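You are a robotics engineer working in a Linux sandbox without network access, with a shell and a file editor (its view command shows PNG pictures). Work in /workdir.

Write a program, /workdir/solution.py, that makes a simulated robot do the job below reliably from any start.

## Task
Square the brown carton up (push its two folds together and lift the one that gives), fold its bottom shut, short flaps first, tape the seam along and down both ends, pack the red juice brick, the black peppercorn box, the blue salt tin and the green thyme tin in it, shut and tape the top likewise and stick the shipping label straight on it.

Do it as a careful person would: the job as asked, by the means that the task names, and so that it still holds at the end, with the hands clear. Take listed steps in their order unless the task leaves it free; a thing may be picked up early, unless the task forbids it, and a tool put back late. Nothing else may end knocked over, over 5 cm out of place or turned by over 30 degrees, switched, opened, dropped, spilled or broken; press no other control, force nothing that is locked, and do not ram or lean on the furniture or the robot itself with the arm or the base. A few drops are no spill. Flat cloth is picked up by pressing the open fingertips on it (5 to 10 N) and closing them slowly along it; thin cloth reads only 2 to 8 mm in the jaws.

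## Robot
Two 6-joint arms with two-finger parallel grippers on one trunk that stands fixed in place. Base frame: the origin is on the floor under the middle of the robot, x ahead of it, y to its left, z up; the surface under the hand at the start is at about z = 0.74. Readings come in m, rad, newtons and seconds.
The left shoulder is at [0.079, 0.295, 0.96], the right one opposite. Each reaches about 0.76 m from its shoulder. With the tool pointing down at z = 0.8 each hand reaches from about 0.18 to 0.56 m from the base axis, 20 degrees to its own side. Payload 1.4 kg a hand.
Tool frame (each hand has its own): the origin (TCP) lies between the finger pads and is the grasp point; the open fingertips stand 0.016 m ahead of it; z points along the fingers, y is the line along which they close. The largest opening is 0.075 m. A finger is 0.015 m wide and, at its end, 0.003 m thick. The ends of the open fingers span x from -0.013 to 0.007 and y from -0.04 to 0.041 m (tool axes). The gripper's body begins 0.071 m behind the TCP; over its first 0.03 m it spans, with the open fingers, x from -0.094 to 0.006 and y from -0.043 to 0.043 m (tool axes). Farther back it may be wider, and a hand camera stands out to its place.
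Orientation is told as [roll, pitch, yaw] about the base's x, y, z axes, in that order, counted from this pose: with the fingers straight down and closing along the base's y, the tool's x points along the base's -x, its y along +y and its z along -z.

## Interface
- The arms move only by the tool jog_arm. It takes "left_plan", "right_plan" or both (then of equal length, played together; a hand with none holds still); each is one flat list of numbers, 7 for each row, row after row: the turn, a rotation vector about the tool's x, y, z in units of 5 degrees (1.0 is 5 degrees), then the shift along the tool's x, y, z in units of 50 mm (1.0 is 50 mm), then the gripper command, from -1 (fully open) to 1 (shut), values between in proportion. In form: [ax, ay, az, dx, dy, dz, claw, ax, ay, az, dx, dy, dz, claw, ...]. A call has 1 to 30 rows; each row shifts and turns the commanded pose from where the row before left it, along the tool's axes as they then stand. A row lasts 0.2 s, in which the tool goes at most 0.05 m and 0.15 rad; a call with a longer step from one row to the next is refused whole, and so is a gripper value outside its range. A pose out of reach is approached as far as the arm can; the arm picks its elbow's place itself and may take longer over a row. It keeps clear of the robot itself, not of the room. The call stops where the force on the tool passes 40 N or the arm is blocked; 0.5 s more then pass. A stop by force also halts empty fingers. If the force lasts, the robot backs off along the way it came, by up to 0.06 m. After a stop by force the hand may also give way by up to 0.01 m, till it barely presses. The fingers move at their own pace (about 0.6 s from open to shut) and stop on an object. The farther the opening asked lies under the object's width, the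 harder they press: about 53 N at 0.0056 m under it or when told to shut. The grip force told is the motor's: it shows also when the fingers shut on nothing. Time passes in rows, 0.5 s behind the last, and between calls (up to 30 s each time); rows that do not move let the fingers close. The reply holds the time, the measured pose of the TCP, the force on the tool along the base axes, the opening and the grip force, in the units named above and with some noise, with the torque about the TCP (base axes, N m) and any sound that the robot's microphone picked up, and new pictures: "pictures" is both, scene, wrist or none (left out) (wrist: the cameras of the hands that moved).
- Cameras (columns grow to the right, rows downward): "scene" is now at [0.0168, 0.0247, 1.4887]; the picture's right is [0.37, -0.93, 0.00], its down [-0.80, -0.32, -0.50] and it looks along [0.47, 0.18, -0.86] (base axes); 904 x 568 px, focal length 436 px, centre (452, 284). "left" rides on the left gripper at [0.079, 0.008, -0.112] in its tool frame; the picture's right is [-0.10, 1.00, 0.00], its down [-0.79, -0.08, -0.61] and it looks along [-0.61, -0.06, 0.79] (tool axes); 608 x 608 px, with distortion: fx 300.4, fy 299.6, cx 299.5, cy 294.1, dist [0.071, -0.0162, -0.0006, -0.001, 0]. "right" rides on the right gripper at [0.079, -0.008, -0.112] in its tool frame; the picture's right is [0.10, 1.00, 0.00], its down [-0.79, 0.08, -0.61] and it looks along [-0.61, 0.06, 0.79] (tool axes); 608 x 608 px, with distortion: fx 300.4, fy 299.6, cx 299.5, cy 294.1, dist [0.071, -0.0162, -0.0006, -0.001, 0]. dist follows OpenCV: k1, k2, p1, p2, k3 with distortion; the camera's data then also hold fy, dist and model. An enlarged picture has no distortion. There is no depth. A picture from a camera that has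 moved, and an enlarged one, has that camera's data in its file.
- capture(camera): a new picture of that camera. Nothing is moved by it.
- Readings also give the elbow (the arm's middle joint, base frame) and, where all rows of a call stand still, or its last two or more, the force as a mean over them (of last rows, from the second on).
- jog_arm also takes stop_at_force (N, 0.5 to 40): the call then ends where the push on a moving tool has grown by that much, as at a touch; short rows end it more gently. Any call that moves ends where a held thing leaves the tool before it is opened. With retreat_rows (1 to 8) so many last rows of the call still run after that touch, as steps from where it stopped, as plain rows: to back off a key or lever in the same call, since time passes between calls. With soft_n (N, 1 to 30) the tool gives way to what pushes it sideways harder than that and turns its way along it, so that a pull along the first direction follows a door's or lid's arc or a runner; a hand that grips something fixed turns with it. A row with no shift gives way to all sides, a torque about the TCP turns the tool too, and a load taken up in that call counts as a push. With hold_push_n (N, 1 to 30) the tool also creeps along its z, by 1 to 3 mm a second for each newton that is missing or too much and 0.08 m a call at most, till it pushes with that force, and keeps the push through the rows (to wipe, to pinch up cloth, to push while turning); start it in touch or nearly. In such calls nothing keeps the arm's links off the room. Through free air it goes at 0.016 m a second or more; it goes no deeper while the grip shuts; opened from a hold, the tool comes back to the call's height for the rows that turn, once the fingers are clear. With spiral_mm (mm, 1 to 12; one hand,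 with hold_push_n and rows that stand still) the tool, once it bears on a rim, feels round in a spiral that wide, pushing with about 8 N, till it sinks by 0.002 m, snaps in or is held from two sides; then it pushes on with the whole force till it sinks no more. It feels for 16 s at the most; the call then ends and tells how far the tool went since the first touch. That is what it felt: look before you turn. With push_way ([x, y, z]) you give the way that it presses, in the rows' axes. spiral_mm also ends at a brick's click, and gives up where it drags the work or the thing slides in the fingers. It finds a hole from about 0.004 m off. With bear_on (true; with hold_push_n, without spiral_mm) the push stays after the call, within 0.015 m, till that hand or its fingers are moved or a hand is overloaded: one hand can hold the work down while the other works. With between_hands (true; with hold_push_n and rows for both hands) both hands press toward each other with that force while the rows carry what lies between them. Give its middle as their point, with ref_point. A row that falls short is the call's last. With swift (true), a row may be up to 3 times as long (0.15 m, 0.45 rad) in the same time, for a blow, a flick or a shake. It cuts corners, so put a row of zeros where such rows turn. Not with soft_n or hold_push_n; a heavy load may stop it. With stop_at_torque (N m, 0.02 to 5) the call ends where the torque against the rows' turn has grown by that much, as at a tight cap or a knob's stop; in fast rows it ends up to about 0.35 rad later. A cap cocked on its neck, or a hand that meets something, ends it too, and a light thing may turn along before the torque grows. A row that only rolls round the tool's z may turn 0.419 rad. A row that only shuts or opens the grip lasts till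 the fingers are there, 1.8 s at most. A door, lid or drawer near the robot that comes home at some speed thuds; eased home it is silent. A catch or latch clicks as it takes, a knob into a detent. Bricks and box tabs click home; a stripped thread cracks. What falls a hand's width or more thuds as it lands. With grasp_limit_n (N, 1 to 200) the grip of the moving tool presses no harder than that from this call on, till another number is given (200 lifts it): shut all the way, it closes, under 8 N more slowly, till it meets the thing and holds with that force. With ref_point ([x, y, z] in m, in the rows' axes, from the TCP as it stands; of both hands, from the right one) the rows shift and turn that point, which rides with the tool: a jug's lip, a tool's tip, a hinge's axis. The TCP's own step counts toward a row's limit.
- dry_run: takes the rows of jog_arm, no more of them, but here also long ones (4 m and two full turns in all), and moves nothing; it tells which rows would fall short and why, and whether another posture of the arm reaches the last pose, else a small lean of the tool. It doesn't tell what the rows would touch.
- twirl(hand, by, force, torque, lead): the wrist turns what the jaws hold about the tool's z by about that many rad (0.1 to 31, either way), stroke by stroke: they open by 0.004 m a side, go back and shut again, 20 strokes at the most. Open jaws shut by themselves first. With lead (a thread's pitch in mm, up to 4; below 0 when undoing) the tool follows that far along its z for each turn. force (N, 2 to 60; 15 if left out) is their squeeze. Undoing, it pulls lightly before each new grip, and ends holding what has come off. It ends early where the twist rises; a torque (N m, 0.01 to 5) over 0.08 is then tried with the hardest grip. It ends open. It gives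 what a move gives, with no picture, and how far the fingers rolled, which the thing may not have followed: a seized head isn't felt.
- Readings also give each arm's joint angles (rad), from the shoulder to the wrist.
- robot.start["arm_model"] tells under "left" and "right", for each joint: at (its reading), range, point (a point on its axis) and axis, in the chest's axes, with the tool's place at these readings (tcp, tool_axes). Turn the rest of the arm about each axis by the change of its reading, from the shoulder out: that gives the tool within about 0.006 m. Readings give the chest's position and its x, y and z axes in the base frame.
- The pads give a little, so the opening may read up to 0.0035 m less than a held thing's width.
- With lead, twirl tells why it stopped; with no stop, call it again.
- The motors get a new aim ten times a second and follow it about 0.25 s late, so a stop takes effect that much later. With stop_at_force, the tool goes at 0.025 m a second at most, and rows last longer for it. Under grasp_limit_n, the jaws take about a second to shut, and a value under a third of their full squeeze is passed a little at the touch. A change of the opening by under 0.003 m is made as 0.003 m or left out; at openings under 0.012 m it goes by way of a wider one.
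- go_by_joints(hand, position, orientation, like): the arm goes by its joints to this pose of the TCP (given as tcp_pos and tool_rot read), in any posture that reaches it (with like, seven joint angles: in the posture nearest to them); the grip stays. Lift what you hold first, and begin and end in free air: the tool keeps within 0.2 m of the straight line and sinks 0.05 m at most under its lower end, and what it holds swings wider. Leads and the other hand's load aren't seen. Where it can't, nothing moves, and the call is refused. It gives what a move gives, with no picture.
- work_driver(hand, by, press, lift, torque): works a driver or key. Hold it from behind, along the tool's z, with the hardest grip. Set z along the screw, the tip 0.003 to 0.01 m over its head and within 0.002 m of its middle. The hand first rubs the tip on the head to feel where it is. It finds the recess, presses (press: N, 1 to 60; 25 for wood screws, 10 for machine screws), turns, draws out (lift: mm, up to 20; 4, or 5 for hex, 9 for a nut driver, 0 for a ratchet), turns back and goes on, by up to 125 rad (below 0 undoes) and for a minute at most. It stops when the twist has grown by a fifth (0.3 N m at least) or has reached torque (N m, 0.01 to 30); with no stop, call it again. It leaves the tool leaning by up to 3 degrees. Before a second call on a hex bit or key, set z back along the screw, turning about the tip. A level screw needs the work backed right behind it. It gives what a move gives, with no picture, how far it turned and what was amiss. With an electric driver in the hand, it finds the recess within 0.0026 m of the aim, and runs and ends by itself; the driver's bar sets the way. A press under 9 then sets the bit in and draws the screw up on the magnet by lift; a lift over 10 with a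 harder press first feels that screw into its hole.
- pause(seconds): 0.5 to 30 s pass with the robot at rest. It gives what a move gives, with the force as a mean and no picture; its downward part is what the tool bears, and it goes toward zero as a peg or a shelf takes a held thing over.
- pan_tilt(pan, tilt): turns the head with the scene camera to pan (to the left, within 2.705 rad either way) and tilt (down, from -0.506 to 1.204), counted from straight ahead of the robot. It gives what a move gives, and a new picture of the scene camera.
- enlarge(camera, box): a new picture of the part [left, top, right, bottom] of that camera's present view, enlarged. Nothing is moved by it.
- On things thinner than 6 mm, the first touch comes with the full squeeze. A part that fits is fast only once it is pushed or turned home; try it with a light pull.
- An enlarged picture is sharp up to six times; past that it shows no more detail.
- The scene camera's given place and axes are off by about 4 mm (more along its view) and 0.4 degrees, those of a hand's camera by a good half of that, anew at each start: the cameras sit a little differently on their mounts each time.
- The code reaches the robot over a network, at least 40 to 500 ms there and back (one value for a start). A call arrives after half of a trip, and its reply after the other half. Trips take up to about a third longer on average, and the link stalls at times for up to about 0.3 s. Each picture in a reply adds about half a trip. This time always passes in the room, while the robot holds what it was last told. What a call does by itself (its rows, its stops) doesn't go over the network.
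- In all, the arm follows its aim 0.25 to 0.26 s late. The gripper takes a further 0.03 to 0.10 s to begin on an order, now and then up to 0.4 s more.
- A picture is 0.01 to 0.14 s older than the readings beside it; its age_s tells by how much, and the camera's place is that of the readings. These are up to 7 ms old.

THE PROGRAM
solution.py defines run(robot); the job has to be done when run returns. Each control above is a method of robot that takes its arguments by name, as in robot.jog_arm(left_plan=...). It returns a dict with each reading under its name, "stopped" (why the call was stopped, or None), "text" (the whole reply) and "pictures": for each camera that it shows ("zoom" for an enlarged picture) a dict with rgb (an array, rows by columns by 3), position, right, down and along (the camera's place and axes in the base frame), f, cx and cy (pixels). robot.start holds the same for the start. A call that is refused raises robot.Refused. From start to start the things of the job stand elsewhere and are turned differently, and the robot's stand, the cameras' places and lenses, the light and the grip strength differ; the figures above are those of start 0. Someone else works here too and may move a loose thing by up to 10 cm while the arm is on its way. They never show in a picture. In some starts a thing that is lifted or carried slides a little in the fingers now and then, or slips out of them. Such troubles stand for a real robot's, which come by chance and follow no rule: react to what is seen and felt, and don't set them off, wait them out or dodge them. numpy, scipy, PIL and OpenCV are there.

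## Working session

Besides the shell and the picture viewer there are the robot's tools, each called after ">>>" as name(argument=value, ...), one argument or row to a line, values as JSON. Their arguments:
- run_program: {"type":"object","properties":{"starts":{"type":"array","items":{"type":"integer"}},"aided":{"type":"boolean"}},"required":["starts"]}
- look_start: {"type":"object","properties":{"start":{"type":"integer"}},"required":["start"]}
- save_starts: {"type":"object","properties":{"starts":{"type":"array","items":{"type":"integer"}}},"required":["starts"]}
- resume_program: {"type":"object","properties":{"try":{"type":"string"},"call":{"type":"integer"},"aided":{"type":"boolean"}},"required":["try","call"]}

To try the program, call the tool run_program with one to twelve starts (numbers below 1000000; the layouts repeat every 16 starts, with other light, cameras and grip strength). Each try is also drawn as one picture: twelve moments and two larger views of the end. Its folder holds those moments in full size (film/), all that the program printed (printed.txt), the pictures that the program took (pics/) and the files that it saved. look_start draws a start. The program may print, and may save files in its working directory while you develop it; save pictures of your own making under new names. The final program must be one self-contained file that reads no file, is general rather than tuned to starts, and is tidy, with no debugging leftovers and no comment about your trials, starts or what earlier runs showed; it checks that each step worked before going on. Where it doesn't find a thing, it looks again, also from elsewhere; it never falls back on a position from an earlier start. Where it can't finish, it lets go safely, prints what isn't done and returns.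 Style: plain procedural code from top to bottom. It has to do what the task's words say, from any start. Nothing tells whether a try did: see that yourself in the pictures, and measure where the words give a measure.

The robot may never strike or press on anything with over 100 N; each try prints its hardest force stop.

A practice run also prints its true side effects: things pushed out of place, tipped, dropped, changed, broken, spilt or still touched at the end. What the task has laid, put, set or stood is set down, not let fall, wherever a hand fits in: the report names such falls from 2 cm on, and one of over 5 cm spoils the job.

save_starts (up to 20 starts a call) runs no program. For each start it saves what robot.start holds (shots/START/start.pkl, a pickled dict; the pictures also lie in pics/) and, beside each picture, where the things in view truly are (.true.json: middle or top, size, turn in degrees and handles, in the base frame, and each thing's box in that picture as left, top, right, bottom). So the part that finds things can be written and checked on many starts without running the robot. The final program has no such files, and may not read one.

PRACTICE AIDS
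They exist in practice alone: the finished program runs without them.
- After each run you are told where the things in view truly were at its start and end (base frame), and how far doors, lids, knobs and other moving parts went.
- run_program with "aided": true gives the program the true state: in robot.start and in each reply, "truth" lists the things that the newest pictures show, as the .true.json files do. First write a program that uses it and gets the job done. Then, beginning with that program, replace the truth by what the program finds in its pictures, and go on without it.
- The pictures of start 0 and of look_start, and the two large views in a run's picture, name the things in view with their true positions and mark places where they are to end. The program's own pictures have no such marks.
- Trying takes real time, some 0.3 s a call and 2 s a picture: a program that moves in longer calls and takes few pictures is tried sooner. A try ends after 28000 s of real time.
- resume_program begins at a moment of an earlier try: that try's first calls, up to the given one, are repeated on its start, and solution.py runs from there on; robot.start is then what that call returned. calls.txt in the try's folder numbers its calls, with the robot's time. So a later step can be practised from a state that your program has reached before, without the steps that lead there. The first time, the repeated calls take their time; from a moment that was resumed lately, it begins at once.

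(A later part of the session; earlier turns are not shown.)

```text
truly, at the start (base frame, m): brown carton middle [0.355, 0.0, 0.742], turned -90.0 degrees; red juice brick middle [0.269, 0.156, 0.758], turned -179.0 degrees; brown carton inside top [0.308, 0.0, 0.818], turned -90.0 degrees; black peppercorn box middle [0.411, 0.278, 0.755], turned 103.0 degrees; blue salt tin middle [0.408, 0.142, 0.76], turned 12.0 degrees; green thyme tin middle [0.258, 0.366, 0.759], turned -17.0 degrees; shipping label middle [0.5, 0.2, 0.815], turned -90.0 degrees; brown carton front bottom flap middle [0.264, 0.0, 0.742], turned to 0.0 degrees (shut 90.0, open 0.0); brown carton left bottom flap middle [0.268, 0.03, 0.748], turned to 0.0 degrees (shut 90.0, open 0.0); brown carton left wall middle [0.355, 0.03, 0.748], turned to 2.0 degrees (shut 90.0, open 0.0); brown carton back bottom flap middle [0.264, -0.15, 0.751], turned to 0.0 degrees (shut 90.0, open 0.0); brown carton back wall middle [0.355, -0.15, 0.751], turned to 178.0 degrees (shut 90.0, open 0.0); brown carton left top flap middle [0.442, 0.03, 0.748], turned to 0.0 degrees (shut 90.0, open 0.0); brown carton front top flap middle [0.446, 0.0, 0.742], turned to 0.0 degrees (shut 90.0, open 0.0); brown carton back top flap middle [0.446, -0.15, 0.751], turned to 0.0 degrees (shut 90.0, open 0.0); label feeder middle [0.526, 0.2, 0.777], turned -90.0 degrees
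truly, at the end (base frame, m): brown carton middle [0.423, -0.12, 0.795], turned 161.0 degrees; green thyme tin middle [0.455, -0.085, 0.765], turned -120.0 degrees; shipping label middle [0.47, -0.024, 0.85], turned -109.0 degrees; red tape gun middle [0.402, -0.382, 0.769], turned 11.0 degrees; blue thyme pot middle [0.325, -0.57, 0.76], turned 90.0 degrees; purple shallot pot middle [0.25, -0.57, 0.76], turned 90.0 degrees; brown carton front top flap middle [0.435, -0.083, 0.848], turned to 90.2 degrees (shut 90.0, open 0.0)
truly, parts that move: brown carton front bottom flap turns from 90 (shut) to 0 (open) degrees: 0 at the start, -1.1 to 90.3 on the way, 90 at the end; brown carton left bottom flap turns from 90 (shut) to 0 (open) degrees: 0 at the start, 0 to 104.7 on the way, 89.7 at the end; brown carton left wall turns from 90 (shut) to 0 (open) degrees: 2 at the start, 2 to 135 on the way, 89.9 at the end; brown carton back bottom flap turns from 90 (shut) to 0 (open) degrees: 0 at the start, -87.3 to 90.3 on the way, 90 at the end; brown carton back wall turns from 90 (shut) to 0 (open) degrees: 178 at the start, 45 to 178 on the way, 90.1 at the end; brown carton left top flap turns from 90 (shut) to 0 (open) degrees: 0 at the start, -5.2 to 95.7 on the way, 89.9 at the end; brown carton front top flap turns from 90 (shut) to 0 (open) degrees: 0 at the start, -0.1 to 90.3 on the way, 90.2 at the end; brown carton back top flap turns from 90 (shut) to 0 (open) degrees: 0 at the start, -94.8 to 90.3 on the way, 90.2 at the end

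start 38: the program ran to its end; ended at 1472 s after 864 calls; force stops 0; side effects: none; picture: runs/101_start38/film.png
truly, at the start (base frame, m): brown carton middle [0.505, 0.1, 0.742], turned -90.0 degrees; red juice brick middle [0.398, 0.269, 0.758], turned 2.0 degrees; brown carton inside top [0.458, 0.1, 0.818], turned -90.0 degrees; black peppercorn box middle [0.41, 0.37, 0.755], turned 0.0 degrees; blue salt tin middle [0.594, 0.443, 0.76], turned -133.0 degrees; green thyme tin middle [0.488, 0.39, 0.759], turned -179.0 degrees; shipping label middle [0.65, 0.3, 0.815], turned -90.0 degrees; brown carton back bottom flap middle [0.414, -0.05, 0.751], turned to 0.0 degrees (shut 90.0, open 0.0); brown carton right bottom flap middle [0.418, -0.08, 0.744], turned to -0.0 degrees (shut 90.0, open 0.0); brown carton front bottom flap middle [0.414, 0.1, 0.742], turned to 0.0 degrees (shut 90.0, open 0.0); brown carton left bottom flap middle [0.418, 0.13, 0.748], turned to 0.0 degrees (shut 90.0, open 0.0); brown carton back wall middle [0.505, -0.05, 0.751], turned to 178.0 degrees (shut 90.0, open 0.0); brown carton left wall middle [0.505, 0.13, 0.748], turned to 2.0 degrees (shut 90.0, open 0.0); brown carton back top flap middle [0.596, -0.05, 0.751], turned to 0.0 degrees (shut 90.0, open 0.0); brown carton front top flap middle [0.596, 0.1, 0.742], turned to 0.0 degrees (shut 90.0, open 0.0); brown carton left top flap middle [0.592, 0.13, 0.748], turned to 0.0 degrees (shut 90.0, open 0.0)
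truly, at the end (base frame, m): brown carton middle [0.479, 0.034, 0.795], turned -19.0 degrees; green thyme tin middle [0.48, -0.079, 0.766], turned 164.0 degrees; shipping label middle [0.468, -0.006, 0.85], turned -108.0 degrees; purple shallot pot middle [0.4, -0.47, 0.76], turned 90.0 degrees; green chives pot middle [0.4, -0.545, 0.76], turned 90.0 degrees; blue thyme pot middle [0.475, -0.47, 0.76], turned 90.0 degrees; brown carton back top flap middle [0.443, -0.076, 0.848], turned to 90.2 degrees (shut 90.0, open 0.0)
truly, parts that move: brown carton back bottom flap turns from 90 (shut) to 0 (open) degrees: 0 at the start, -87.2 to 90.3 on the way, 90 at the end; brown carton right bottom flap turns from 90 (shut) to 0 (open) degrees: -0 at the start, -0.1 to 95.7 on the way, 89.7 at the end; brown carton front bottom flap turns from 90 (shut) to 0 (open) degrees: 0 at the start, -1.2 to 90.3 on the way, 90 at the end; brown carton left bottom flap turns from 90 (shut) to 0 (open) degrees: 0 at the start, -0.3 to 106 on the way, 89.7 at the end; brown carton back wall turns from 90 (shut) to 0 (open) degrees: 178 at the start, 45 to 178 on the way, 90.3 at the end; brown carton left wall turns from 90 (shut) to 0 (open) degrees: 2 at the start, 2 to 135 on the way, 89.7 at the end; brown carton back top flap turns from 90 (shut) to 0 (open) degrees: 0 at the start, -1.2 to 90.3 on the way, 90.2 at the end; brown carton front top flap turns from 90 (shut) to 0 (open) degrees: 0 at the start, -88.5 to 90.3 on the way, 90.2 at the end

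start 39: the program ran to its end; ended at 1016 s after 642 calls; force stops 0; side effects: none; picture: runs/101_start39/film.png
truly, at the start (base frame, m): brown carton middle [0.391, -0.005, 0.742], turned -87.0 degrees; red juice brick middle [0.306, 0.318, 0.758], turned 68.0 degrees; brown carton inside top [0.344, -0.008, 0.818], turned -87.0 degrees; black peppercorn box middle [0.524, 0.302, 0.755], turned 74.0 degrees; blue salt tin middle [0.318, 0.199, 0.76], turned 167.0 degrees; green thyme tin middle [0.189, 0.181, 0.759], turned -144.0 degrees; shipping label middle [0.549, 0.151, 0.815], turned -92.0 degrees; brown carton front bottom flap middle [0.3, -0.01, 0.742], turned to 0.0 degrees (shut 90.0, open 0.0); brown carton left bottom flap middle [0.302, 0.021, 0.748], turned to 0.0 degrees (shut 90.0, open 0.0); brown carton back bottom flap middle [0.307, -0.159, 0.751], turned to 0.0 degrees (shut 90.0, open 0.0); brown carton left wall middle [0.39, 0.025, 0.748], turned to 2.0 degrees (shut 90.0, open 0.0); brown carton back wall middle [0.398, -0.155, 0.751], turned to 178.0 degrees (shut 90.0, open 0.0); brown carton left top flap middle [0.477, 0.029, 0.748], turned to 0.0 degrees (shut 90.0, open 0.0); brown carton front top flap middle [0.482, -0.001, 0.742], turned to 0.0 degrees (shut 90.0, open 0.0); brown carton back top flap middle [0.489, -0.151, 0.751], turned to 0.0 degrees (shut 90.0, open 0.0); label feeder middle [0.575, 0.15, 0.777], turned -92.0 degrees
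truly, at the end (base frame, m): brown carton middle [0.473, 0.025, 0.795], turned -20.0 degrees; red juice brick middle [0.232, 0.376, 0.758], turned 65.0 degrees; brown carton inside top [0.446, -0.047, 0.748], turned -20.0 degrees; black peppercorn box middle [0.524, 0.302, 0.755], turned 74.0 degrees; blue salt tin middle [0.318, 0.199, 0.76], turned 167.0 degrees; green thyme tin middle [0.398, 0.357, 0.759], turned 85.0 degrees; shipping label middle [0.549, 0.151, 0.815], turned -92.0 degrees; brown carton back top flap middle [0.42, -0.119, 0.886], turned to 1.0 degrees (shut 90.0, open 0.0); red tape gun middle [0.203, -0.477, 0.769], turned 25.0 degrees; blue thyme pot middle [0.325, -0.57, 0.76], turned 90.0 degrees; purple shallot pot middle [0.25, -0.57, 0.76], turned 90.0 degrees; black vinegar pot middle [0.4, -0.57, 0.76], turned 90.0 degrees
truly, parts that move: brown carton front bottom flap turns from 90 (shut) to 0 (open) degrees: 0 at the start, -3.8 to 90.3 on the way, 90.1 at the end; brown carton left bottom flap turns from 90 (shut) to 0 (open) degrees: 0 at the start, 0 to 96.5 on the way, 89.8 at the end; brown carton back bottom flap turns from 90 (shut) to 0 (open) degrees: 0 at the start, -86.8 to 90.3 on the way, 90.1 at the end; brown carton left wall turns from 90 (shut) to 0 (open) degrees: 2 at the start, 2 to 135 on the way, 89.8 at the end; brown carton back wall turns from 90 (shut) to 0 (open) degrees: 178 at the start, 45 to 178 on the way, 90.2 at the end; brown carton left top flap turns from 90 (shut) to 0 (open) degrees: 0 at the start, -110.9 to 0 on the way, -50.8 at the end; brown carton front top flap turns from 90 (shut) to 0 (open) degrees: 0 at the start, -94.3 to 4 on the way, -47.7 at the end; brown carton back top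 flap turns from 90 (shut) to 0 (open) degrees: 0 at the start, -1.2 to 6.1 on the way, 1 at the end
Stopped, as the hands cannot reach that. Not done: packing, folding the top, taping the top, sticking the label on, putting the gun back.

start 42: the program ran to its end; ended at 1555 s after 957 calls; force stops 0; side effects: none; picture: runs/101_start42/film.png
truly, at the start (base frame, m): brown carton middle [0.355, 0.0, 0.742], turned -90.0 degrees; red juice brick middle [0.311, 0.171, 0.758], turned 97.0 degrees; brown carton inside top [0.308, 0.0, 0.818], turned -90.0 degrees; black peppercorn box middle [0.47, 0.322, 0.755], turned 13.0 degrees; blue salt tin middle [0.259, 0.268, 0.76], turned -166.0 degrees; green thyme tin middle [0.357, 0.312, 0.759], turned 159.0 degrees; shipping label middle [0.5, 0.2, 0.815], turned -90.0 degrees; brown carton front bottom flap middle [0.264, 0.0, 0.742], turned to 0.0 degrees (shut 90.0, open 0.0); brown carton left bottom flap middle [0.268, 0.03, 0.748], turned to 0.0 degrees (shut 90.0, open 0.0); brown carton left wall middle [0.355, 0.03, 0.748], turned to 2.0 degrees (shut 90.0, open 0.0); brown carton back bottom flap middle [0.264, -0.15, 0.751], turned to 0.0 degrees (shut 90.0, open 0.0); brown carton back wall middle [0.355, -0.15, 0.751], turned to 178.0 degrees (shut 90.0, open 0.0); brown carton left top flap middle [0.442, 0.03, 0.748], turned to 0.0 degrees (shut 90.0, open 0.0); brown carton front top flap middle [0.446, 0.0, 0.742], turned to 0.0 degrees (shut 90.0, open 0.0); label feeder middle [0.526, 0.2, 0.777], turned -90.0 degrees; brown carton back top flap middle [0.446, -0.15, 0.751], turned to 0.0 degrees (shut 90.0, open 0.0)
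truly, at the end (base frame, m): brown carton middle [0.495, 0.028, 0.795], turned -21.0 degrees; green thyme tin middle [0.478, -0.082, 0.765], turned 142.0 degrees; shipping label middle [0.484, -0.012, 0.851], turned -112.0 degrees; red tape gun middle [0.407, -0.384, 0.769], turned 11.0 degrees; blue thyme pot middle [0.325, -0.57, 0.76], turned 90.0 degrees; purple shallot pot middle [0.25, -0.57, 0.76], turned 90.0 degrees; black vinegar pot middle [0.4, -0.57, 0.76], turned 90.0 degrees
truly, parts that move: brown carton front bottom flap turns from 90 (shut) to 0 (open) degrees: 0 at the start, -3.4 to 90.3 on the way, 90 at the end; brown carton left bottom flap turns from 90 (shut) to 0 (open) degrees: 0 at the start, -0.1 to 90.1 on the way, 89.7 at the end; brown carton left wall turns from 90 (shut) to 0 (open) degrees: 2 at the start, 2 to 135 on the way, 89.9 at the end; brown carton back bottom flap turns from 90 (shut) to 0 (open) degrees: 0 at the start, -86.9 to 90.3 on the way, 90 at the end; brown carton back wall turns from 90 (shut) to 0 (open) degrees: 178 at the start, 45 to 178 on the way, 90.1 at the end; brown carton left top flap turns from 90 (shut) to 0 (open) degrees: 0 at the start, -113 to 107.3 on the way, 89.9 at the end; brown carton front top flap turns from 90 (shut) to 0 (open) degrees: 0 at the start, -95.2 to 90.3 on the way, 90.2 at the end; brown carton back top flap turns from 90 (shut) to 0 (open) degrees: 0 at the start, -1 to 90.3 on the way, 90.2 at the end

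start 43: the program ran to its end; ended at 1652 s after 868 calls; force stops 0; side effects: none; picture: runs/101_start43/film.png
truly, at the start (base frame, m): brown carton middle [0.405, 0.05, 0.742], turned -90.0 degrees; red juice brick middle [0.497, 0.362, 0.758], turned -11.0 degrees; brown carton inside top [0.358, 0.05, 0.818], turned -90.0 degrees; black peppercorn box middle [0.27, 0.383, 0.755], turned 103.0 degrees; blue salt tin middle [0.415, 0.213, 0.76], turned -22.0 degrees; green thyme tin middle [0.334, 0.237, 0.759], turned -35.0 degrees; shipping label middle [0.55, 0.25, 0.815], turned -90.0 degrees; brown carton back bottom flap middle [0.314, -0.1, 0.751], turned to 0.0 degrees (shut 90.0, open 0.0); brown carton front bottom flap middle [0.314, 0.05, 0.742], turned to 0.0 degrees (shut 90.0, open 0.0); brown carton left bottom flap middle [0.318, 0.08, 0.748], turned to 0.0 degrees (shut 90.0, open 0.0); brown carton back wall middle [0.405, -0.1, 0.751], turned to 178.0 degrees (shut 90.0, open 0.0); brown carton left wall middle [0.405, 0.08, 0.748], turned to 2.0 degrees (shut 90.0, open 0.0); brown carton back top flap middle [0.496, -0.1, 0.751], turned to 0.0 degrees (shut 90.0, open 0.0); brown carton front top flap middle [0.496, 0.05, 0.742], turned to 0.0 degrees (shut 90.0, open 0.0); brown carton left top flap middle [0.492, 0.08, 0.748], turned to 0.0 degrees (shut 90.0, open 0.0); label feeder middle [0.576, 0.25, 0.777], turned -90.0 degrees
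truly, at the end (base frame, m): brown carton middle [0.488, 0.021, 0.795], turned -22.0 degrees; green thyme tin middle [0.48, -0.095, 0.766], turned -46.0 degrees; shipping label middle [0.474, -0.02, 0.85], turned -111.0 degrees; purple shallot pot middle [0.3, -0.52, 0.76], turned 90.0 degrees; red tape gun middle [0.452, -0.334, 0.769], turned 11.0 degrees; blue thyme pot middle [0.375, -0.52, 0.76], turned 90.0 degrees; brown carton back top flap middle [0.446, -0.087, 0.848], turned to 90.2 degrees (shut 90.0, open 0.0); black vinegar pot middle [0.45, -0.52, 0.76], turned 90.0 degrees
truly, parts that move: brown carton back bottom flap turns from 90 (shut) to 0 (open) degrees: 0 at the start, -87.6 to 90.3 on the way, 90 at the end; brown carton front bottom flap turns from 90 (shut) to 0 (open) degrees: 0 at the start, -2 to 90.3 on the way, 90 at the end; brown carton left bottom flap turns from 90 (shut) to 0 (open) degrees: 0 at the start, 0 to 105.1 on the way, 89.7 at the end; brown carton back wall turns from 90 (shut) to 0 (open) degrees: 178 at the start, 45 to 178 on the way, 90.2 at the end; brown carton left wall turns from 90 (shut) to 0 (open) degrees: 2 at the start, 2 to 135 on the way, 89.8 at the end; brown carton back top flap turns from 90 (shut) to 0 (open) degrees: 0 at the start, -0.8 to 90.3 on the way, 90.2 at the end; brown carton front top flap turns from 90 (shut) to 0 (open) degrees: 0 at the start, -95 to 90.3 on the way, 90.2 at the end; brown carton left top flap turns from 90 (shut) to 0 (open) degrees: 0 at the start, -117.9 to 108 on the way, 89.9 at the end

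start 44: the program ran to its end; ended at 1352 s after 802 calls; force stops 0; side effects: none; picture: runs/101_start44/film.png
truly, at the start (base frame, m): brown carton middle [0.452, 0.05, 0.742], turned -108.0 degrees; red juice brick middle [0.296, 0.224, 0.758], turned -56.0 degrees; brown carton inside top [0.408, 0.065, 0.818], turned -108.0 degrees; black peppercorn box middle [0.304, 0.352, 0.755], turned -86.0 degrees; blue salt tin middle [0.446, 0.219, 0.76], turned 30.0 degrees; green thyme tin middle [0.404, 0.384, 0.759], turned -115.0 degrees; shipping label middle [0.531, 0.364, 0.815], turned -115.0 degrees; brown carton back bottom flap middle [0.318, -0.063, 0.751], turned to 0.0 degrees (shut 90.0, open 0.0); brown carton front bottom flap middle [0.366, 0.079, 0.742], turned to 0.0 degrees (shut 90.0, open 0.0); brown carton left bottom flap middle [0.379, 0.106, 0.748], turned to 0.0 degrees (shut 90.0, open 0.0); brown carton back wall middle [0.405, -0.092, 0.751], turned to 178.0 degrees (shut 90.0, open 0.0); brown carton left wall middle [0.462, 0.079, 0.748], turned to 2.0 degrees (shut 90.0, open 0.0); label feeder middle [0.554, 0.353, 0.777], turned -115.0 degrees; brown carton back top flap middle [0.492, -0.121, 0.751], turned to 0.0 degrees (shut 90.0, open 0.0); brown carton front top flap middle [0.539, 0.021, 0.742], turned to 0.0 degrees (shut 90.0, open 0.0); brown carton left top flap middle [0.545, 0.051, 0.748], turned to 0.0 degrees (shut 90.0, open 0.0)
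truly, at the end (base frame, m): brown carton middle [0.488, 0.038, 0.795], turned -25.0 degrees; green thyme tin middle [0.462, -0.068, 0.765], turned -142.0 degrees; shipping label middle [0.531, 0.364, 0.815], turned -115.0 degrees; red tape gun middle [0.33, -0.374, 0.769], turned 27.0 degrees; purple shallot pot middle [0.3, -0.52, 0.76], turned 90.0 degrees; blue thyme pot middle [0.375, -0.52, 0.76], turned 90.0 degrees; black vinegar pot middle [0.45, -0.52, 0.76], turned 90.0 degrees; green chives pot middle [0.3, -0.595, 0.76], turned 90.0 degrees
truly, parts that move: brown carton back bottom flap turns from 90 (shut) to 0 (open) degrees: 0 at the start, -86.6 to 90.3 on the way, 90 at the end; brown carton front bottom flap turns from 90 (shut) to 0 (open) degrees: 0 at the start, -2.4 to 90.3 on the way, 90 at the end; brown carton left bottom flap turns from 90 (shut) to 0 (open) degrees: 0 at the start, -0.2 to 101 on the way, 89.7 at the end; brown carton back wall turns from 90 (shut) to 0 (open) degrees: 178 at the start, 45 to 178 on the way, 90.1 at the end; brown carton left wall turns from 90 (shut) to 0 (open) degrees: 2 at the start, 2 to 135 on the way, 89.9 at the end; brown carton back top flap turns from 90 (shut) to 0 (open) degrees: 0 at the start, -1.6 to 90.3 on the way, 90.3 at the end; brown carton front top flap turns from 90 (shut) to 0 (open) degrees: 0 at the start, -94.1 to 90.3 on the way, 90.3 at the end; brown carton left top flap turns from 90 (shut) to 0 (open) degrees: 0 at the start, -109 to 105.9 on the way, 90 at the end
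Stopped, as the hands cannot reach that. Not done: sticking the label on, putting the gun back.

start 45: the program ran to its end; ended at 1094 s after 700 calls; force stops 0; side effects: none; picture: runs/101_start45/film.png
truly, at the start (base frame, m): brown carton middle [0.393, -0.04, 0.742], turned -73.0 degrees; red juice brick middle [0.337, 0.263, 0.758], turned -95.0 degrees; brown carton inside top [0.348, -0.054, 0.818], turned -73.0 degrees; black peppercorn box middle [0.447, 0.246, 0.755], turned -175.0 degrees; blue salt tin middle [0.377, 0.166, 0.76], turned 11.0 degrees; green thyme tin middle [0.439, 0.327, 0.759], turned -46.0 degrees; shipping label middle [0.55, 0.195, 0.815], turned -100.0 degrees; brown carton front bottom flap middle [0.306, -0.066, 0.742], turned to 0.0 degrees (shut 90.0, open 0.0); brown carton left bottom flap middle [0.301, -0.036, 0.748], turned to 0.0 degrees (shut 90.0, open 0.0); brown carton back bottom flap middle [0.349, -0.21, 0.751], turned to 0.0 degrees (shut 90.0, open 0.0); brown carton left wall middle [0.385, -0.011, 0.748], turned to 2.0 degrees (shut 90.0, open 0.0); brown carton back wall middle [0.436, -0.184, 0.751], turned to 178.0 degrees (shut 90.0, open 0.0); brown carton left top flap middle [0.469, 0.013, 0.748], turned to 0.0 degrees (shut 90.0, open 0.0); brown carton front top flap middle [0.481, -0.014, 0.742], turned to 0.0 degrees (shut 90.0, open 0.0); brown carton back top flap middle [0.524, -0.158, 0.751], turned to 0.0 degrees (shut 90.0, open 0.0); label feeder middle [0.576, 0.19, 0.777], turned -100.0 degrees
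truly, at the end (base frame, m): brown carton middle [0.478, 0.025, 0.795], turned -14.0 degrees; red juice brick middle [0.422, -0.008, 0.765], turned 175.0 degrees; brown carton inside top [0.459, -0.049, 0.748], turned -14.0 degrees; black peppercorn box middle [0.406, -0.072, 0.762], turned 173.0 degrees; blue salt tin middle [0.493, -0.024, 0.767], turned 105.0 degrees; green thyme tin middle [0.439, 0.327, 0.759], turned -46.0 degrees; shipping label middle [0.55, 0.195, 0.815], turned -100.0 degrees; brown carton back top flap middle [0.44, -0.123, 0.886], turned to 0.9 degrees (shut 90.0, open 0.0); red tape gun middle [0.382, -0.448, 0.769], turned 19.0 degrees; brown carton front top flap middle [0.485, 0.052, 0.874], turned to -47.2 degrees (shut 90.0, open 0.0); brown carton left top flap middle [0.329, -0.016, 0.87], turned to -46.9 degrees (shut 90.0, open 0.0); purple shallot pot middle [0.3, -0.57, 0.76], turned 90.0 degrees; blue thyme pot middle [0.375, -0.57, 0.76], turned 90.0 degrees; brown carton back wall middle [0.44, -0.124, 0.795], turned to 90.1 degrees (shut 90.0, open 0.0)
truly, parts that move: brown carton front bottom flap turns from 90 (shut) to 0 (open) degrees: 0 at the start, -6.3 to 90.3 on the way, 90 at the end; brown carton left bottom flap turns from 90 (shut) to 0 (open) degrees: 0 at the start, 0 to 102.7 on the way, 89.7 at the end; brown carton back bottom flap turns from 90 (shut) to 0 (open) degrees: 0 at the start, -96.7 to 90.3 on the way, 90 at the end; brown carton left wall turns from 90 (shut) to 0 (open) degrees: 2 at the start, 2 to 135 on the way, 89.9 at the end; brown carton back wall turns from 90 (shut) to 0 (open) degrees: 178 at the start, 45 to 178 on the way, 90.1 at the end; brown carton left top flap turns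 from 90 (shut) to 0 (open) degrees: 0 at the start, -115 to 1.7 on the way, -46.9 at the end; brown carton front top flap turns from 90 (shut) to 0 (open) degrees: 0 at the start, -94.4 to 18.3 on the way, -47.2 at the end; brown carton back top flap turns from 90 (shut) to 0 (open) degrees: 0 at the start, -1 to 6.6 on the way, 0.9 at the end
Stopped, as the hands cannot reach that. Not done: packing, folding the top, taping the top, sticking the label on, putting the gun back.

start 46: the program ran to its end; ended at 1517 s after 853 calls; force stops 0; side effects: none; picture: runs/101_start46/film.png
truly, at the start (base frame, m): brown carton middle [0.507, 0.003, 0.742], turned -91.0 degrees; red juice brick middle [0.379, 0.316, 0.758], turned 0.0 degrees; brown carton inside top [0.46, 0.004, 0.818], turned -91.0 degrees; black peppercorn box middle [0.57, 0.315, 0.755], turned -3.0 degrees; blue salt tin middle [0.445, 0.171, 0.76], turned -84.0 degrees; green thyme tin middle [0.563, 0.219, 0.759], turned -60.0 degrees; shipping label middle [0.651, 0.18, 0.815], turned -87.0 degrees; brown carton front bottom flap middle [0.416, 0.004, 0.742], turned to 0.0 degrees (shut 90.0, open 0.0); brown carton left bottom flap middle [0.42, 0.034, 0.748], turned to 0.0 degrees (shut 90.0, open 0.0); brown carton back bottom flap middle [0.414, -0.146, 0.751], turned to 0.0 degrees (shut 90.0, open 0.0); brown carton left wall middle [0.508, 0.033, 0.748], turned to 2.0 degrees (shut 90.0, open 0.0); brown carton back wall middle [0.506, -0.147, 0.751], turned to 178.0 degrees (shut 90.0, open 0.0); brown carton left top flap middle [0.595, 0.032, 0.748], turned to 0.0 degrees (shut 90.0, open 0.0); label feeder middle [0.677, 0.181, 0.777], turned -87.0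 degrees; brown carton front top flap middle [0.599, 0.002, 0.742], turned to 0.0 degrees (shut 90.0, open 0.0); brown carton back top flap middle [0.597, -0.148, 0.751], turned to 0.0 degrees (shut 90.0, open 0.0)
truly, at the end (base frame, m): brown carton middle [0.503, 0.043, 0.795], turned -24.0 degrees; green thyme tin middle [0.48, -0.064, 0.765], turned -68.0 degrees; shipping label middle [0.489, 0.005, 0.85], turned -113.0 degrees; purple shallot pot middle [0.4, -0.57, 0.76], turned 90.0 degrees
truly, parts that move: brown carton front bottom flap turns from 90 (shut) to 0 (open) degrees: 0 at the start, -1.6 to 90.3 on the way, 90 at the end; brown carton left bottom flap turns from 90 (shut) to 0 (open) degrees: 0 at the start, 0 to 108.4 on the way, 89.7 at the end; brown carton back bottom flap turns from 90 (shut) to 0 (open) degrees: 0 at the start, -87.4 to 90.3 on the way, 90 at the end; brown carton left wall turns from 90 (shut) to 0 (open) degrees: 2 at the start, 2 to 135 on the way, 89.7 at the end; brown carton back wall turns from 90 (shut) to 0 (open) degrees: 178 at the start, 45 to 178 on the way, 90.3 at the end; brown carton left top flap turns from 90 (shut) to 0 (open) degrees: 0 at the start, -112.2 to 112.1 on the way, 89.9 at the end; brown carton front top flap turns from 90 (shut) to 0 (open) degrees: 0 at the start, -93.3 to 90.3 on the way, 90.2 at the end; brown carton back top flap turns from 90 (shut) to 0 (open) degrees: 0 at the start, -1.1 to 90.3 on the way, 90.2 at the end

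start 47: the program ran to its end; ended at 1475 s after 821 calls; force stops 0; side effects: none; picture: runs/101_start47/film.png
truly, at the start (base frame, m): brown carton middle [0.521, 0.04, 0.742], turned -93.0 degrees; red juice brick middle [0.347, 0.281, 0.758], turned 82.0 degrees; brown carton inside top [0.474, 0.043, 0.818], turned -93.0 degrees; black peppercorn box middle [0.457, 0.31, 0.755], turned 103.0 degrees; blue salt tin middle [0.431, 0.206, 0.76], turned -78.0 degrees; green thyme tin middle [0.441, 0.4, 0.759], turned 178.0 degrees; shipping label middle [0.578, 0.312, 0.815], turned -73.0 degrees; brown carton front bottom flap middle [0.43, 0.045, 0.742], turned to 0.0 degrees (shut 90.0, open 0.0); brown carton back bottom flap middle [0.421, -0.104, 0.751], turned to 0.0 degrees (shut 90.0, open 0.0); brown carton left bottom flap middle [0.435, 0.075, 0.748], turned to 0.0 degrees (shut 90.0, open 0.0); brown carton right bottom flap middle [0.424, -0.135, 0.744], turned to -0.0 degrees (shut 90.0, open 0.0); brown carton left wall middle [0.522, 0.07, 0.748], turned to 2.0 degrees (shut 90.0, open 0.0); brown carton back wall middle [0.513, -0.109, 0.751], turned to 178.0 degrees (shut 90.0, open 0.0); label feeder middle [0.602, 0.32, 0.777], turned -73.0 degrees; brown carton left top flap middle [0.61, 0.066, 0.748], turned to 0.0 degrees (shut 90.0, open 0.0); brown carton front top flap middle [0.612, 0.035, 0.742], turned to 0.0 degrees (shut 90.0, open 0.0)
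truly, at the end (base frame, m): brown carton middle [0.461, 0.016, 0.795], turned -18.0 degrees; green thyme tin middle [0.459, -0.101, 0.766], turned 169.0 degrees; shipping label middle [0.578, 0.312, 0.815], turned -73.0 degrees; red tape gun middle [0.307, -0.439, 0.769], turned 31.0 degrees; purple shallot pot middle [0.35, -0.52, 0.76], turned 90.0 degrees; blue thyme pot middle [0.425, -0.52, 0.76], turned 90.0 degrees; brown carton back top flap middle [0.425, -0.094, 0.848], turned to 90.3 degrees (shut 90.0, open 0.0); green chives pot middle [0.35, -0.595, 0.76], turned 90.0 degrees
truly, parts that move: brown carton front bottom flap turns from 90 (shut) to 0 (open) degrees: 0 at the start, -3.3 to 90.3 on the way, 90 at the end; brown carton back bottom flap turns from 90 (shut) to 0 (open) degrees: 0 at the start, -88 to 90.3 on the way, 90 at the end; brown carton left bottom flap turns from 90 (shut) to 0 (open) degrees: 0 at the start, -0.1 to 103.6 on the way, 89.7 at the end; brown carton right bottom flap turns from 90 (shut) to 0 (open) degrees: -0 at the start, -0.1 to 95.4 on the way, 89.7 at the end; brown carton left wall turns from 90 (shut) to 0 (open) degrees: 2 at the start, 2 to 135 on the way, 89.8 at the end; brown carton back wall turns from 90 (shut) to 0 (open) degrees: 178 at the start, 45 to 178 on the way, 90.2 at the end; brown carton left top flap turns from 90 (shut) to 0 (open) degrees: 0 at the start, -112.5 to 106.7 on the way, 90 at the end; brown carton front top flap turns from 90 (shut) to 0 (open) degrees: 0 at the start, -91.4 to 90.3 on the way, 90.3 at the end
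Stopped, as the label is not where it was. Not done: sticking the label on, putting the gun back.
```

```bash
cd /workdir; cp -r src old/src_101; cat > tr.sh <<'E'
# tr.sh run : troubles of each start, with the step they came in
for d in runs/$1_start*; do echo "${d##*start}: $(awk '/^BEGIN/{s=$2" "$3" "$4; sub(/ [0-9]+.*/,"",s)} /^STEP/{n[s]++} /^TROUBLE|^UNREACH/{t=$0; sub(/TROUBLE /,"",t); sub(/; the commanded.*/,"",t); sub(/stopped in row [0-9]* /,"",t); if(s!=p){printf "[%s] ",s;p=s}; printf "%d:%s| ", NR, substr(t,1,52)}' $d/log.txt | cut -c1-${2:-600})"; done
E
sh tr.sh 101
```

```text
32: [taping the top] 1528:the tape has not run from end to end| 1717:the tape has not run from end to end| 1910:the tape has not run from end to end| 2073:the tape has not run from end to end| 2088:the tape has not run from end to end| 
33: [squaring the carton] 318:the walls do not give| [packing] 987:the black peppercorn box is not in the hand| 1048:the black peppercorn box does not get to the bottom| 1050:the black peppercorn box does not get to the bottom| 
35: [squaring the carton] 318:the walls do not give| [folding the bottom] 527:the flap is not in the hand| [taping the bottom] 730:the tape has not run from end to end| 751:the carton cannot be made out| 
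37: [folding the top] 1338:out of reach| 
38: [folding the top] 1224:(left hand): the arm was blocked| 
39: [squaring the carton] 254:the flap is not in the hand| 420:the walls do not give| [packing] 1038:the red juice brick is not in the hand| 1079:the hands cannot reach that| 1094:the hands cannot reach that| 1106:the hands cannot reach that| 1111:the hands cannot reach that| 1143:the hands cannot reach that| 1155:the hands cannot reach that| 1167:the hands cannot reach that| 1172:the hands cannot reach that| 1180:the hands cannot reach that| 
42: [packing] 997:(left hand): the held thing left the tool| [taping the top] 1396:the tape has torn| 1431:(right hand): the held thing left the tool| 
43: [folding the top] 1272:out of reach| 
44: [folding the top] 1239:out of reach| [sticking the label] 1449:the hands cannot reach that| 1461:the hands cannot reach that| 1474:the hands cannot reach that| 1481:the hands cannot reach that| 
45: [taping the bottom] 732:the roller has run off the carton| [packing] 1268:the hands cannot reach that| 1294:the hands cannot reach that| 1319:the hands cannot reach that| 1325:the hands cannot reach that| 
46: 
47: [folding the top] 1255:out of reach| [sticking the label] 1486:the label is not where it was| 1503:the label is not where it was| 1520:the label is not where it was| 1528:the label is not where it was| 
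```

```bash
cd /workdir; cat > rl.sh <<'E'
# rl.sh run_start from to : compact roller trace
sed -n "$2,$3p" runs/$1/log.txt | grep 'roller\|gun \|TROUBLE' | sed -E "s/^ *roller \[([^]]*)\] \[[^]]*\] ([0-9]+) \[[^]]*\] \[([^]]*)\] L \[[^]]*\] \[(.*)\]/\1 t\2 F\3 \4/; s/'heard: ([^']*)'/\1/; s/ +/ /g; s/0\.0/./g; s/array//" | tr '\n' '|' | cut -c1-${4:-2600}; echo
E
sh rl.sh 101_start32 1330 1528; grep -n '^   T' runs/101_start32/log.txt | awk -F: '$1>1505 && $1<1540' | cut -c1-130 | tail -4
```

```text
 at gun 0.82 [ 0.266 -0.481 0.769] 18 err [1 2 0] 1.0| at gun 0.73 [ 0.267 -0.479 0.769] 17 err [2 4 0] 0.3| gun lifted off (([-4., -3., 0.]), -1, 1) F [-2.8 -0.5 1.4] o .218|-0.114 .02 -.49 t3 F 4.8 -0.1 -0.1 |-0.114 -.03 -.39 t3 F5.5 0.7 2. |-0.113 -.03 -.34 t3 F5.4 2.9 3.7 |-0.113 -.02 -.22 t3 F5.5 1.2 2.3 |-0.114 -.02 -.14 t3 F5.6 2.7 3.2 |-0.119 -.03 -.1 t3 F 0.5 -0.1 0.7 |-0.112 .04 .05 t3 F-0. 3.4 3.8 |-0.114 .03 .21 t3 F0.1 1.4 2.8 |-.9 .03 .13 t3 F-0.2 0.2 1.4 |-.89 .02 .07 t3 F-0.2 -0.4 -5.6 |-.75 .01 .07 t3 F 0.4 -0.2 -6.2 |-.61 -.01 .07 t3 F 0.3 0.2 -5.8 |-.54 -.01 .07 t3 F 0.4 0.7 -5.7 |-.55 -0. .06 t3 F-0.2 0.4 -7.8 |-.4 -.02 .07 t3 F 0.3 -0.1 -6. |-.22 0. .07 t8 F 0.1 0.1 -6.3 |-.07 .01 .07 t15 F 0.1 -0.2 -6.3 | .06 -0. .07 t21 F 0.2 -0.3 -6.2 |.19 0. .06 t26 F 0.3 -0.1 -5.9 |.33 .02 .06 t31 F-0.1 -1.1 -7. |.48 .03 .07 t36 F-1.3 -2.6 -8. |.59 .02 .07 t42 F-0.6 -1.2 -6. |.72 .02 .07 t46 F-0.7 -1.5 -6. |.83 .02 .08 t51 F-0. -0.7 -5.2 |.94 .02 .07 t52 F 0.3 -0.5 -5.5 |.95 .02 .08 t52 F 0.2 -0.8 -5.9 |0.123 .02 .05 t52 F0.7 1.1 0.8 | 0.126 -.01 -.14 t52 F0.2 0. 0.6 | 0.112 .08 -.14 t52 F-6.2 -1.3 -0.6 | 0.111 .11 -.3 t52 F-6.8 -1.8 -1.5 | 0.111 .08 -.45 t52 F-6. -2.2 -0.8 | 0.112 .05 -.59 t52 F-5.6 -2. -0.8 rip| 0.112 .06 -.63 t44 F-3.2 0.8 0.3 | 0.114 .04 -.6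 t36 F-2.7 1.6 1.5 snap| 0.138 .07 -.57 t36 F0.3 0.5 0.5 |TROUBLE the tape has not run from end to end|

1513:   T  ([0.414, -0.087, 0.795], 145.0, 90) btf:90 ftf:28 lbf:90 ltf:90 rtf:90 rw:90
1517:   T  ([0.414, -0.087, 0.795], 145.0, 90) btf:90 ftf:28 lbf:90 ltf:90 rtf:90 rw:90
1520:   T  ([0.414, -0.087, 0.795], 145.0, 90) btf:90 ftf:28 lbf:90 ltf:90 rtf:90 rw:90
1523:   T  ([0.414, -0.087, 0.795], 145.0, 90) btf:90 ftf:28 lbf:90 ltf:90 rtf:90 rw:90
```

```bash
cd /workdir; n=$(grep -n 'BEGIN taping the bottom' runs/101_start32/log.txt | cut -d: -f1); sh rl.sh 101_start32 $n $((n+200)) 1750; sh rl.sh 101_start32 1529 1717 1750 | sed 's/ t[0-9]* F[^|a-z]*/ /g'; grep -n '^   T' runs/101_start32/log.txt | awk -F: '$1>1330 && $1<1500' | cut -c1-100 | awk 'NR%7==1'
```

```text
 at gun 0.90 [ 0.513 -0.478 0.769] 6 err [1 3 0] 1.3| gun spot [ 0.261 -0.475] 17 0.7 ready 1.0|STEP carry_gun 373 644| at gun 0.81 [ 0.515 -0.479 0.769] 6 err [3 2 0] 0.8| gun lifted off (([-4., -2., -1.]), -1, 2) F [-4.2 0.2 4.1] o .218| at gun 0.84 [ 0.269 -0.48 0.769] 17 err [1 2 0] 1.9| at gun 0.73 [ 0.27 -0.478 0.769] 16 err [2 4 0] 1.0| gun lifted off (([-4., -3., 1.]), -1, 0) F [-3.4 -0.2 1.8] o .218|-0.113 0. -.5 t3 F4.7 0.7 0.4 rip|-0.112 -.01 -.45 t3 F5.4 1.3 2.7 |-0.112 -.01 -.4 t3 F5.5 2.1 3.4 rip|-0.112 -.01 -.33 t3 F5.5 2. 3.7 |-0.113 -.02 -.25 t3 F5.5 2.2 3.7 |-0.113 -.02 -.17 t3 F5.5 2.5 3.9 rip|-0.113 -.02 -.14 t3 F5.5 2.6 3.9 |-0.118 -.04 -.11 t3 F0.6 0.3 1.3 |-0.113 .03 .2 t3 F 0. -0.1 -0. |-.91 .02 .12 t3 F-0.3 0.5 1.6 |-.9 -.01 .08 t3 F-0.2 0.5 -5.3 rip|-.73 .01 .08 t3 F 0.6 -0.5 -6.1 rip|-.6 0. .08 t3 F 0.4 -0.6 -6.1 rip|-.54 -0. .08 t3 F 0.5 -0.3 -5.9 |-.55 -0. .07 t3 F-0. -0.1 -7.8 |-.38 -.03 .08 t3 F 0.4 0.1 -5.7 rip|-.17 -0. .08 t9 F-0.1 -0.2 -6.4 rip|-.03 .01 .07 t17 F 0.1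 0.1 -6.1 rip|.07 0. .07 t22 F 0.3 0.1 -5.8 rip|.19 .01 .07 t26 F 0.2 -0.5 -6.4 |.32 0. .07 t31 F 0.3 0.1 -5.7 rip|.47 .02 .07 t36 F-0.3 -1.1 -6.7 rip|.61 .03 .07 t42 F-0.6 -1.3 -6.4 rip|.74 .02 .07 t47 F-0.6 -1.2 -5.7 rip| .87 -0. .07 t52 F 0.1 -0.4 -4.8 |.95 .03 .07 t52 F 0.1 -0.7 -5.7 rip|0.124 .02 .03 t52 F1.4 1.6 1.6 | 0.126 0. -.16 t52 F0.3 0.1 0.9 | 0.113 .07 -.15 t52 F-6. -1.3 -0.3 rip| 0.113 .09 -.31 t52 F-7.4 -2.5 -2.1 rip| 0.113 .07 -.46 t52 F-7.1 -2.9 -1.9 rip| 0.113 .05 -.6 t52 F-6.9 -3.3 -1.8 | 0.113 .06 -.62 t44 F-4. -0.3 -0.1 | 0.115 .04 -.6 t36 F-3.5 0.3 -0.6 snap| 0.141 .09 -.62 t36 F-0. 0. 0.3 |

 at gun 0.83 [ 0.268 -0.482 0.769] 19 err [1 2 0] 1.6| at gun 0.70 [ 0.268 -0.48 0.769] 18 err [1 4 0] 0.6| gun lifted off (([-5., -3., 0.]), -1, 1) F [-3.3 -0.5 1.7] o .218|-0.115 0. -.52 |-0.114 -.01 -.44 |-0.114 -.01 -.39 |-0.114 -.01 -.32 |-0.114 -.01 -.25 |-0.114 -.02 -.17 |-0.119 -.01 -.16 |-0.112 .05 .09 |-0.112 .02 .2 |-.88 .03 .12 |-.87 .04 .08 |-.7 .01 .08 |-.52 .01 .08 |-.53 .01 .07 |-.35 -0. .08 |-.11 0. .08 |.04 0. .07 |.15 0. .07 |.26 .01 .07 |.41 0. .06 |.55 0. .06 |.7 .02 .07 |.82 .01 .08 |.94 .01 .08 |0.121 .05 .03 | 0.124 -.02 -.17 | 0.113 .07 -.16 | 0.112 .11 -.33 | 0.112 .1 -.51 | 0.112 .08 -.63 rip| 0.111 .08 -.64 | 0.114 .03 -.58 snap| 0.141 .13 -.66 |TROUBLE the tape has not run from end to end|

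1338:   T turn ([0.395, -0.11, 0.795], 153.0, 90) bbf:90 btf:40 ftf:17 lbf:90 ltf:86 lw:90 rbf:90 rt
1365:   T press ([0.392, -0.07, 0.795], 139.0, 90) bbf:90 btf:41 ftf:59 lbf:90 ltf:88 lw:90 rbf:90 r
1417:   T  ([0.414, -0.087, 0.795], 145.0, 90) btf:90 ftf:28 lbf:90 ltf:90 rtf:90 rw:90
1438:   T  ([0.414, -0.087, 0.795], 145.0, 90) btf:90 ftf:28 lbf:90 ltf:90 rtf:90 rw:90
1462:   T  ([0.414, -0.087, 0.795], 145.0, 90) btf:90 ftf:28 lbf:90 ltf:90 rtf:90 rw:90
1483:   T  ([0.414, -0.087, 0.795], 145.0, 90) btf:90 ftf:28 lbf:90 ltf:90 rtf:90 rw:90
```

```bash
cd /workdir; sed -n 1322,1420p runs/101_start32/log.txt | grep -v '^#' | sed 's/ [bfrl]bf:90//g; s/ [lr]w:9[0-9]//g' | cut -c1-150 | grep -v '^  chose.*{}$' | head -48
```

```text
  shares [0.9 0.6]
  == measured 0.90 front wall err [-1.  0. -0.] K [ 0.429 -0.038  0.795] long axis -27.2 skew 90.0 [[90, 90, 90, 90], [5, 86, 41, 86]]
   T  ([0.395, -0.107, 0.795], 153.0, 90) 
MARK locked1 739
STEP placed_step 739 1262
  chose left [-65, 0.078, 90, 1] -0.0002 {'reach': ((0.03), 6, [-0.6, 0.7, 2.6, -1.5, -0.3, -1.2]), 'plate': ((0.005), 1), 'carton': ((-0.0), 6)}
   T turn ([0.395, -0.11, 0.795], 153.0, 90) btf:40 ftf:17 ltf:86 rtf:86
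       l [-0.077 -0.062  0.105] [-2.4 -1.5 -5.7] r [ 0.051 -0.35   0.347] [ 2.7  0.4 -2.9]
   T turn ([0.394, -0.108, 0.795], 152.0, 90) btf:40 ftf:30 ltf:86 rtf:86
       l [-0.078 -0.049  0.1  ] [-0.1 -1.7 -5.7] r [ 0.051 -0.35   0.347] [ 2.7  0.4 -2.8]
   T turn ([0.394, -0.109, 0.795], 152.0, 90) btf:40 ftf:44 ltf:86 rtf:86
       l [-0.078 -0.039  0.091] [-1.9  0.2 -4.6] r [ 0.051 -0.35   0.346] [ 2.7  0.4 -2.8]
   T turn ([0.398, -0.107, 0.8], 153.0, 92) btf:40 ftf:52 ltf:87 rtf:87
       l [-0.076 -0.029  0.089] [-0.1 -1.8 -5.2] r [ 0.051 -0.35   0.346] [ 2.7  0.4 -2.8]
   T turn ([0.424, -0.107, 0.83], 157.0, 102) btf:40 ftf:51 ltf:87 rtf:87
       l [-0.062 -0.012  0.102] [-3.  -2.2 -4.5] r [ 0.051 -0.35   0.346] [ 2.7  0.4 -2.7]
   T both ([0.425, -0.107, 0.829], 157.0, 102) btf:40 ftf:51 ltf:87 rtf:87
       l [-0.061 -0.012  0.102] [-4.8 -1.1 -4.1] r [ 0.003 -0.024  0.097] [ -0.5   2.8 -14.4]
   T press ([0.392, -0.07, 0.795], 139.0, 90) btf:41 ftf:56 ltf:87 rtf:87
       l [-0.091  0.012  0.082] [-4.6  2.6  2.5] r [ 0.003 -0.031  0.063] [ -0.8   2.6 -17.6]
   T press ([0.392, -0.07, 0.795], 139.0, 90) btf:41 ftf:59 ltf:88 rtf:88
       l [-0.09   0.013  0.08 ] [-5.   2.6  3. ] r [ 0.002 -0.031  0.062] [ -0.8   2.2 -21. ]
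  shares [0.95 0.95]
  == measured 0.95 front wall err [-2. -0. -0.] K [ 0.458 -0.02   0.795] long axis -36.6 skew 90.0 [[90, 90, 90, 90], [31, 86, 41, 86]]
   T  ([0.414, -0.082, 0.795], 143.0, 90) ftf:31
MARK s9 763
BEGIN taping the top 763 1305
STEP placed_step 763 1305
  chose left [0.02, -0.036, 20, 120, 0] -0.0105 {'arm': ((-0.01), 1)}
  at gun 0.82 [ 0.266 -0.481  0.769] 18 err [1 2 0] 1.0
  at gun 0.73 [ 0.267 -0.479  0.769] 17 err [2 4 0] 0.3
   gun lifted off (array([-4., -3.,  0.]), -1, 1) F [-2.8 -0.5  1.4] o 0.0218
  chose left [0.02, -0.036, 20, 120, 0] -0.0105 {'arm': ((-0.01), 1)}
   T 35 ([0.414, -0.082, 0.795], 143.0, 90) btf:40 ftf:34 ltf:86 rtf:86
       l [ 0.071 -0.003  0.062] [-1.9  0.1 -5.2] r [-0.105  0.525 -0.022] [1.  1.3 2.6]
   T 52 ([0.414, -0.082, 0.795], 143.0, 90) btf:51 ftf:30 ltf:87 rtf:87
       l [ 0.076 -0.005  0.031] [-1.2  0.8 -6.2] r [-0.105  0.525 -0.022] [0.9 1.2 2.4]
   T 72 ([0.414, -0.086, 0.795], 145.0, 90) btf:79 ftf:28 ltf:89 rtf:89
       l [ 0.078 -0.     0.007] [-0.4  0.1 -8. ] r [-0.106  0.525 -0.022] [0.9 1.2 2.3]
   T 90 ([0.414, -0.087, 0.795], 145.0, 90) btf:90 ftf:28 ltf:90 rtf:90
       l [ 0.079 -0.002 -0.003] [ -1.3   0.4 -16.7] r [-0.106  0.525 -0.021] [1.  1.2 2.3]
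  roller [-0.114  0.002 -0.049] [-0.12   0.    -0.047] 3 [6. 0. 0.] [ 4.8 -0.1 -0.1] L [ 0.078 -0.002 -0.003] []
   T  ([0.414, -0.087, 0.795], 145.0, 90) btf:90 ftf:28 ltf:90 rtf:90
  roller [-0.114 -0.003 -0.039] [-0.114  0.    -0.041] 3 [6. 0. 2.] [5.5 0.7 2. ] L [ 0.078 -0.002 -0.003] []
   T  ([0.414, -0.087, 0.795], 145.0, 90) btf:90 ftf:28 ltf:90 rtf:90
  roller [-0.113 -0.003 -0.034] [-0.114  0.    -0.031] 3 [6.  0.2 2.1] [5.4 2.9 3.7] L [ 0.078 -0.002 -0.003] []
   T  ([0.414, -0.087, 0.795], 145.0, 90) btf:90 ftf:28 ltf:90 rtf:90
```

```bash
cd /workdir; for s in 37 43 44 47; do echo "== $s"; n=$(grep -n 'TROUBLE out of reach' runs/101_start$s/log.txt | head -1 | cut -d: -f1); head -$n runs/101_start$s/log.txt | grep 'measured\|chose\|out of reach,' | tail -5 | sed 's/front wall err.* K//; s/right hand out of reach, approached as far as the arm can//; s/left hand out of reach, approached as far as the arm can//' | cut -c1-190; done; for s in 33 38 42 46; do awk '/MARK locked1/{f=1} /MARK s9/{f=0} f' runs/101_start$s/log.txt | grep 'chose left' | cut -c1-150; done
```

```text
== 37
  chose right [0, 18, 180, 90] 0.012 {}
  == measured 0.88  [ 0.447 -0.046  0.795] long axis -19.2 skew 90.0 [[90, 90, 90, 90], [1, 86, 43, 86]]
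  chose left [-65, 0.088, 90, 2] 0.0084 {'reach': ((0.11), 6, [-0.8, 0.6, 2.6, -1.4, 0.1, -1.2]), 'plate': ((0.009), 1), 'carton': ((0.008), 5)}
  chose right [0, 8, 0, 90] 0.012 {}
#726 t=1356.6 l p=[ 0.3417 -0.0795  0.8992] F=[-0.  -3.4 -8.7] o=0.0026 : row 7 (row 7: the arm would meet the robot's body; short by 0.011 m and 0.035 rad)
== 43
  chose right [0, 8, 135, -90] 0.012 {}
  == measured 0.88  [ 0.441 -0.041  0.795] long axis 159.0 skew 90.0 [[90, 90, 90, 90], [42, 86, 1, 86]]
  chose left [-70, 0.078, 90, 3] 0.0015 {'reach': ((0.01), 6, [-0.9, 0.6, 2.7, -1.5, 0.2, -1.2]), 'carton': ((0.005), 5), 'self': ((0.006), 0)}
  chose right [0, 8, 0, 90] 0.012 {}
#702 t=1359.6 l p=[ 0.3432 -0.0778  0.8984] F=[ 1.5 -5.7 -9.1] o=0.0026 : row 5 (row 5: the arm would meet the robot's body; short by 0.011 m and 0.035 rad)
== 44
  chose right [0, 18, 180, 90] 0.012 {}
  == measured 0.91  [ 0.451 -0.028  0.795] long axis 154.1 skew 90.0 [[90, 90, 90, 90], [42, 86, 0, 86]]
  chose left [-65, 0.088, 90, 3] 0.0085 {'reach': ((0.09), 6, [-0.7, 0.5, 2.7, -1.4, -0.2, -1.1]), 'carton': ((0.009), 5), 'self': ((0.012), 1)}
  chose right [0, 8, 0, 90] 0.012 {}
#686 t=1182.0 l p=[ 0.3413 -0.0523  0.9007] F=[-0.5 -3.9 -8.2] o=0.0025 : row 6 (row 6: the arm would meet the robot's body; short by 0.011 m and 0.052 rad)
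== 47
  chose right [0, 8, 135, -90] 0.012 {}
  == measured 0.89  [ 0.436 -0.042  0.795] long axis 160.5 skew 90.0 [[90, 90, 90, 90], [43, 86, 1, 86]]
  chose left [-70, 0.078, 90, 3] 0.0008 {'reach': ((0.02), 6, [-0.9, 0.5, 2.7, -1.5, 0.2, -1.1]), 'plate': ((0.001), 0), 'carton': ((0.004), 5), 'self': ((0.002), 0)}
  chose right [0, 8, 0, 90] 0.012 {}
#687 t=1258.8 l p=[ 0.3364 -0.0859  0.9025] F=[  5.7  -9.4 -11.9] o=0.0024 : row 4 (row 4: the arm would meet the robot's body; short by 0.012 m and 0.035 rad)
  chose left [-65, 0.088, 90, 3] 0.0085 {'carton': ((0.009), 5)}
  chose left [-70, 0.088, 90, 3] 0.0092 {'plate': ((0.009), 0)}
  chose left [-65, 0.088, 90, 3] 0.0086 {'reach': ((0.1), 6, [-0.8, 0.5, 2.6, -1.4, -0.0, -1.1]), 'carton': ((0.009), 5)}
  chose left [-65, 0.088, 90, 3] 0.0083 {'carton': ((0.008), 5)}
```

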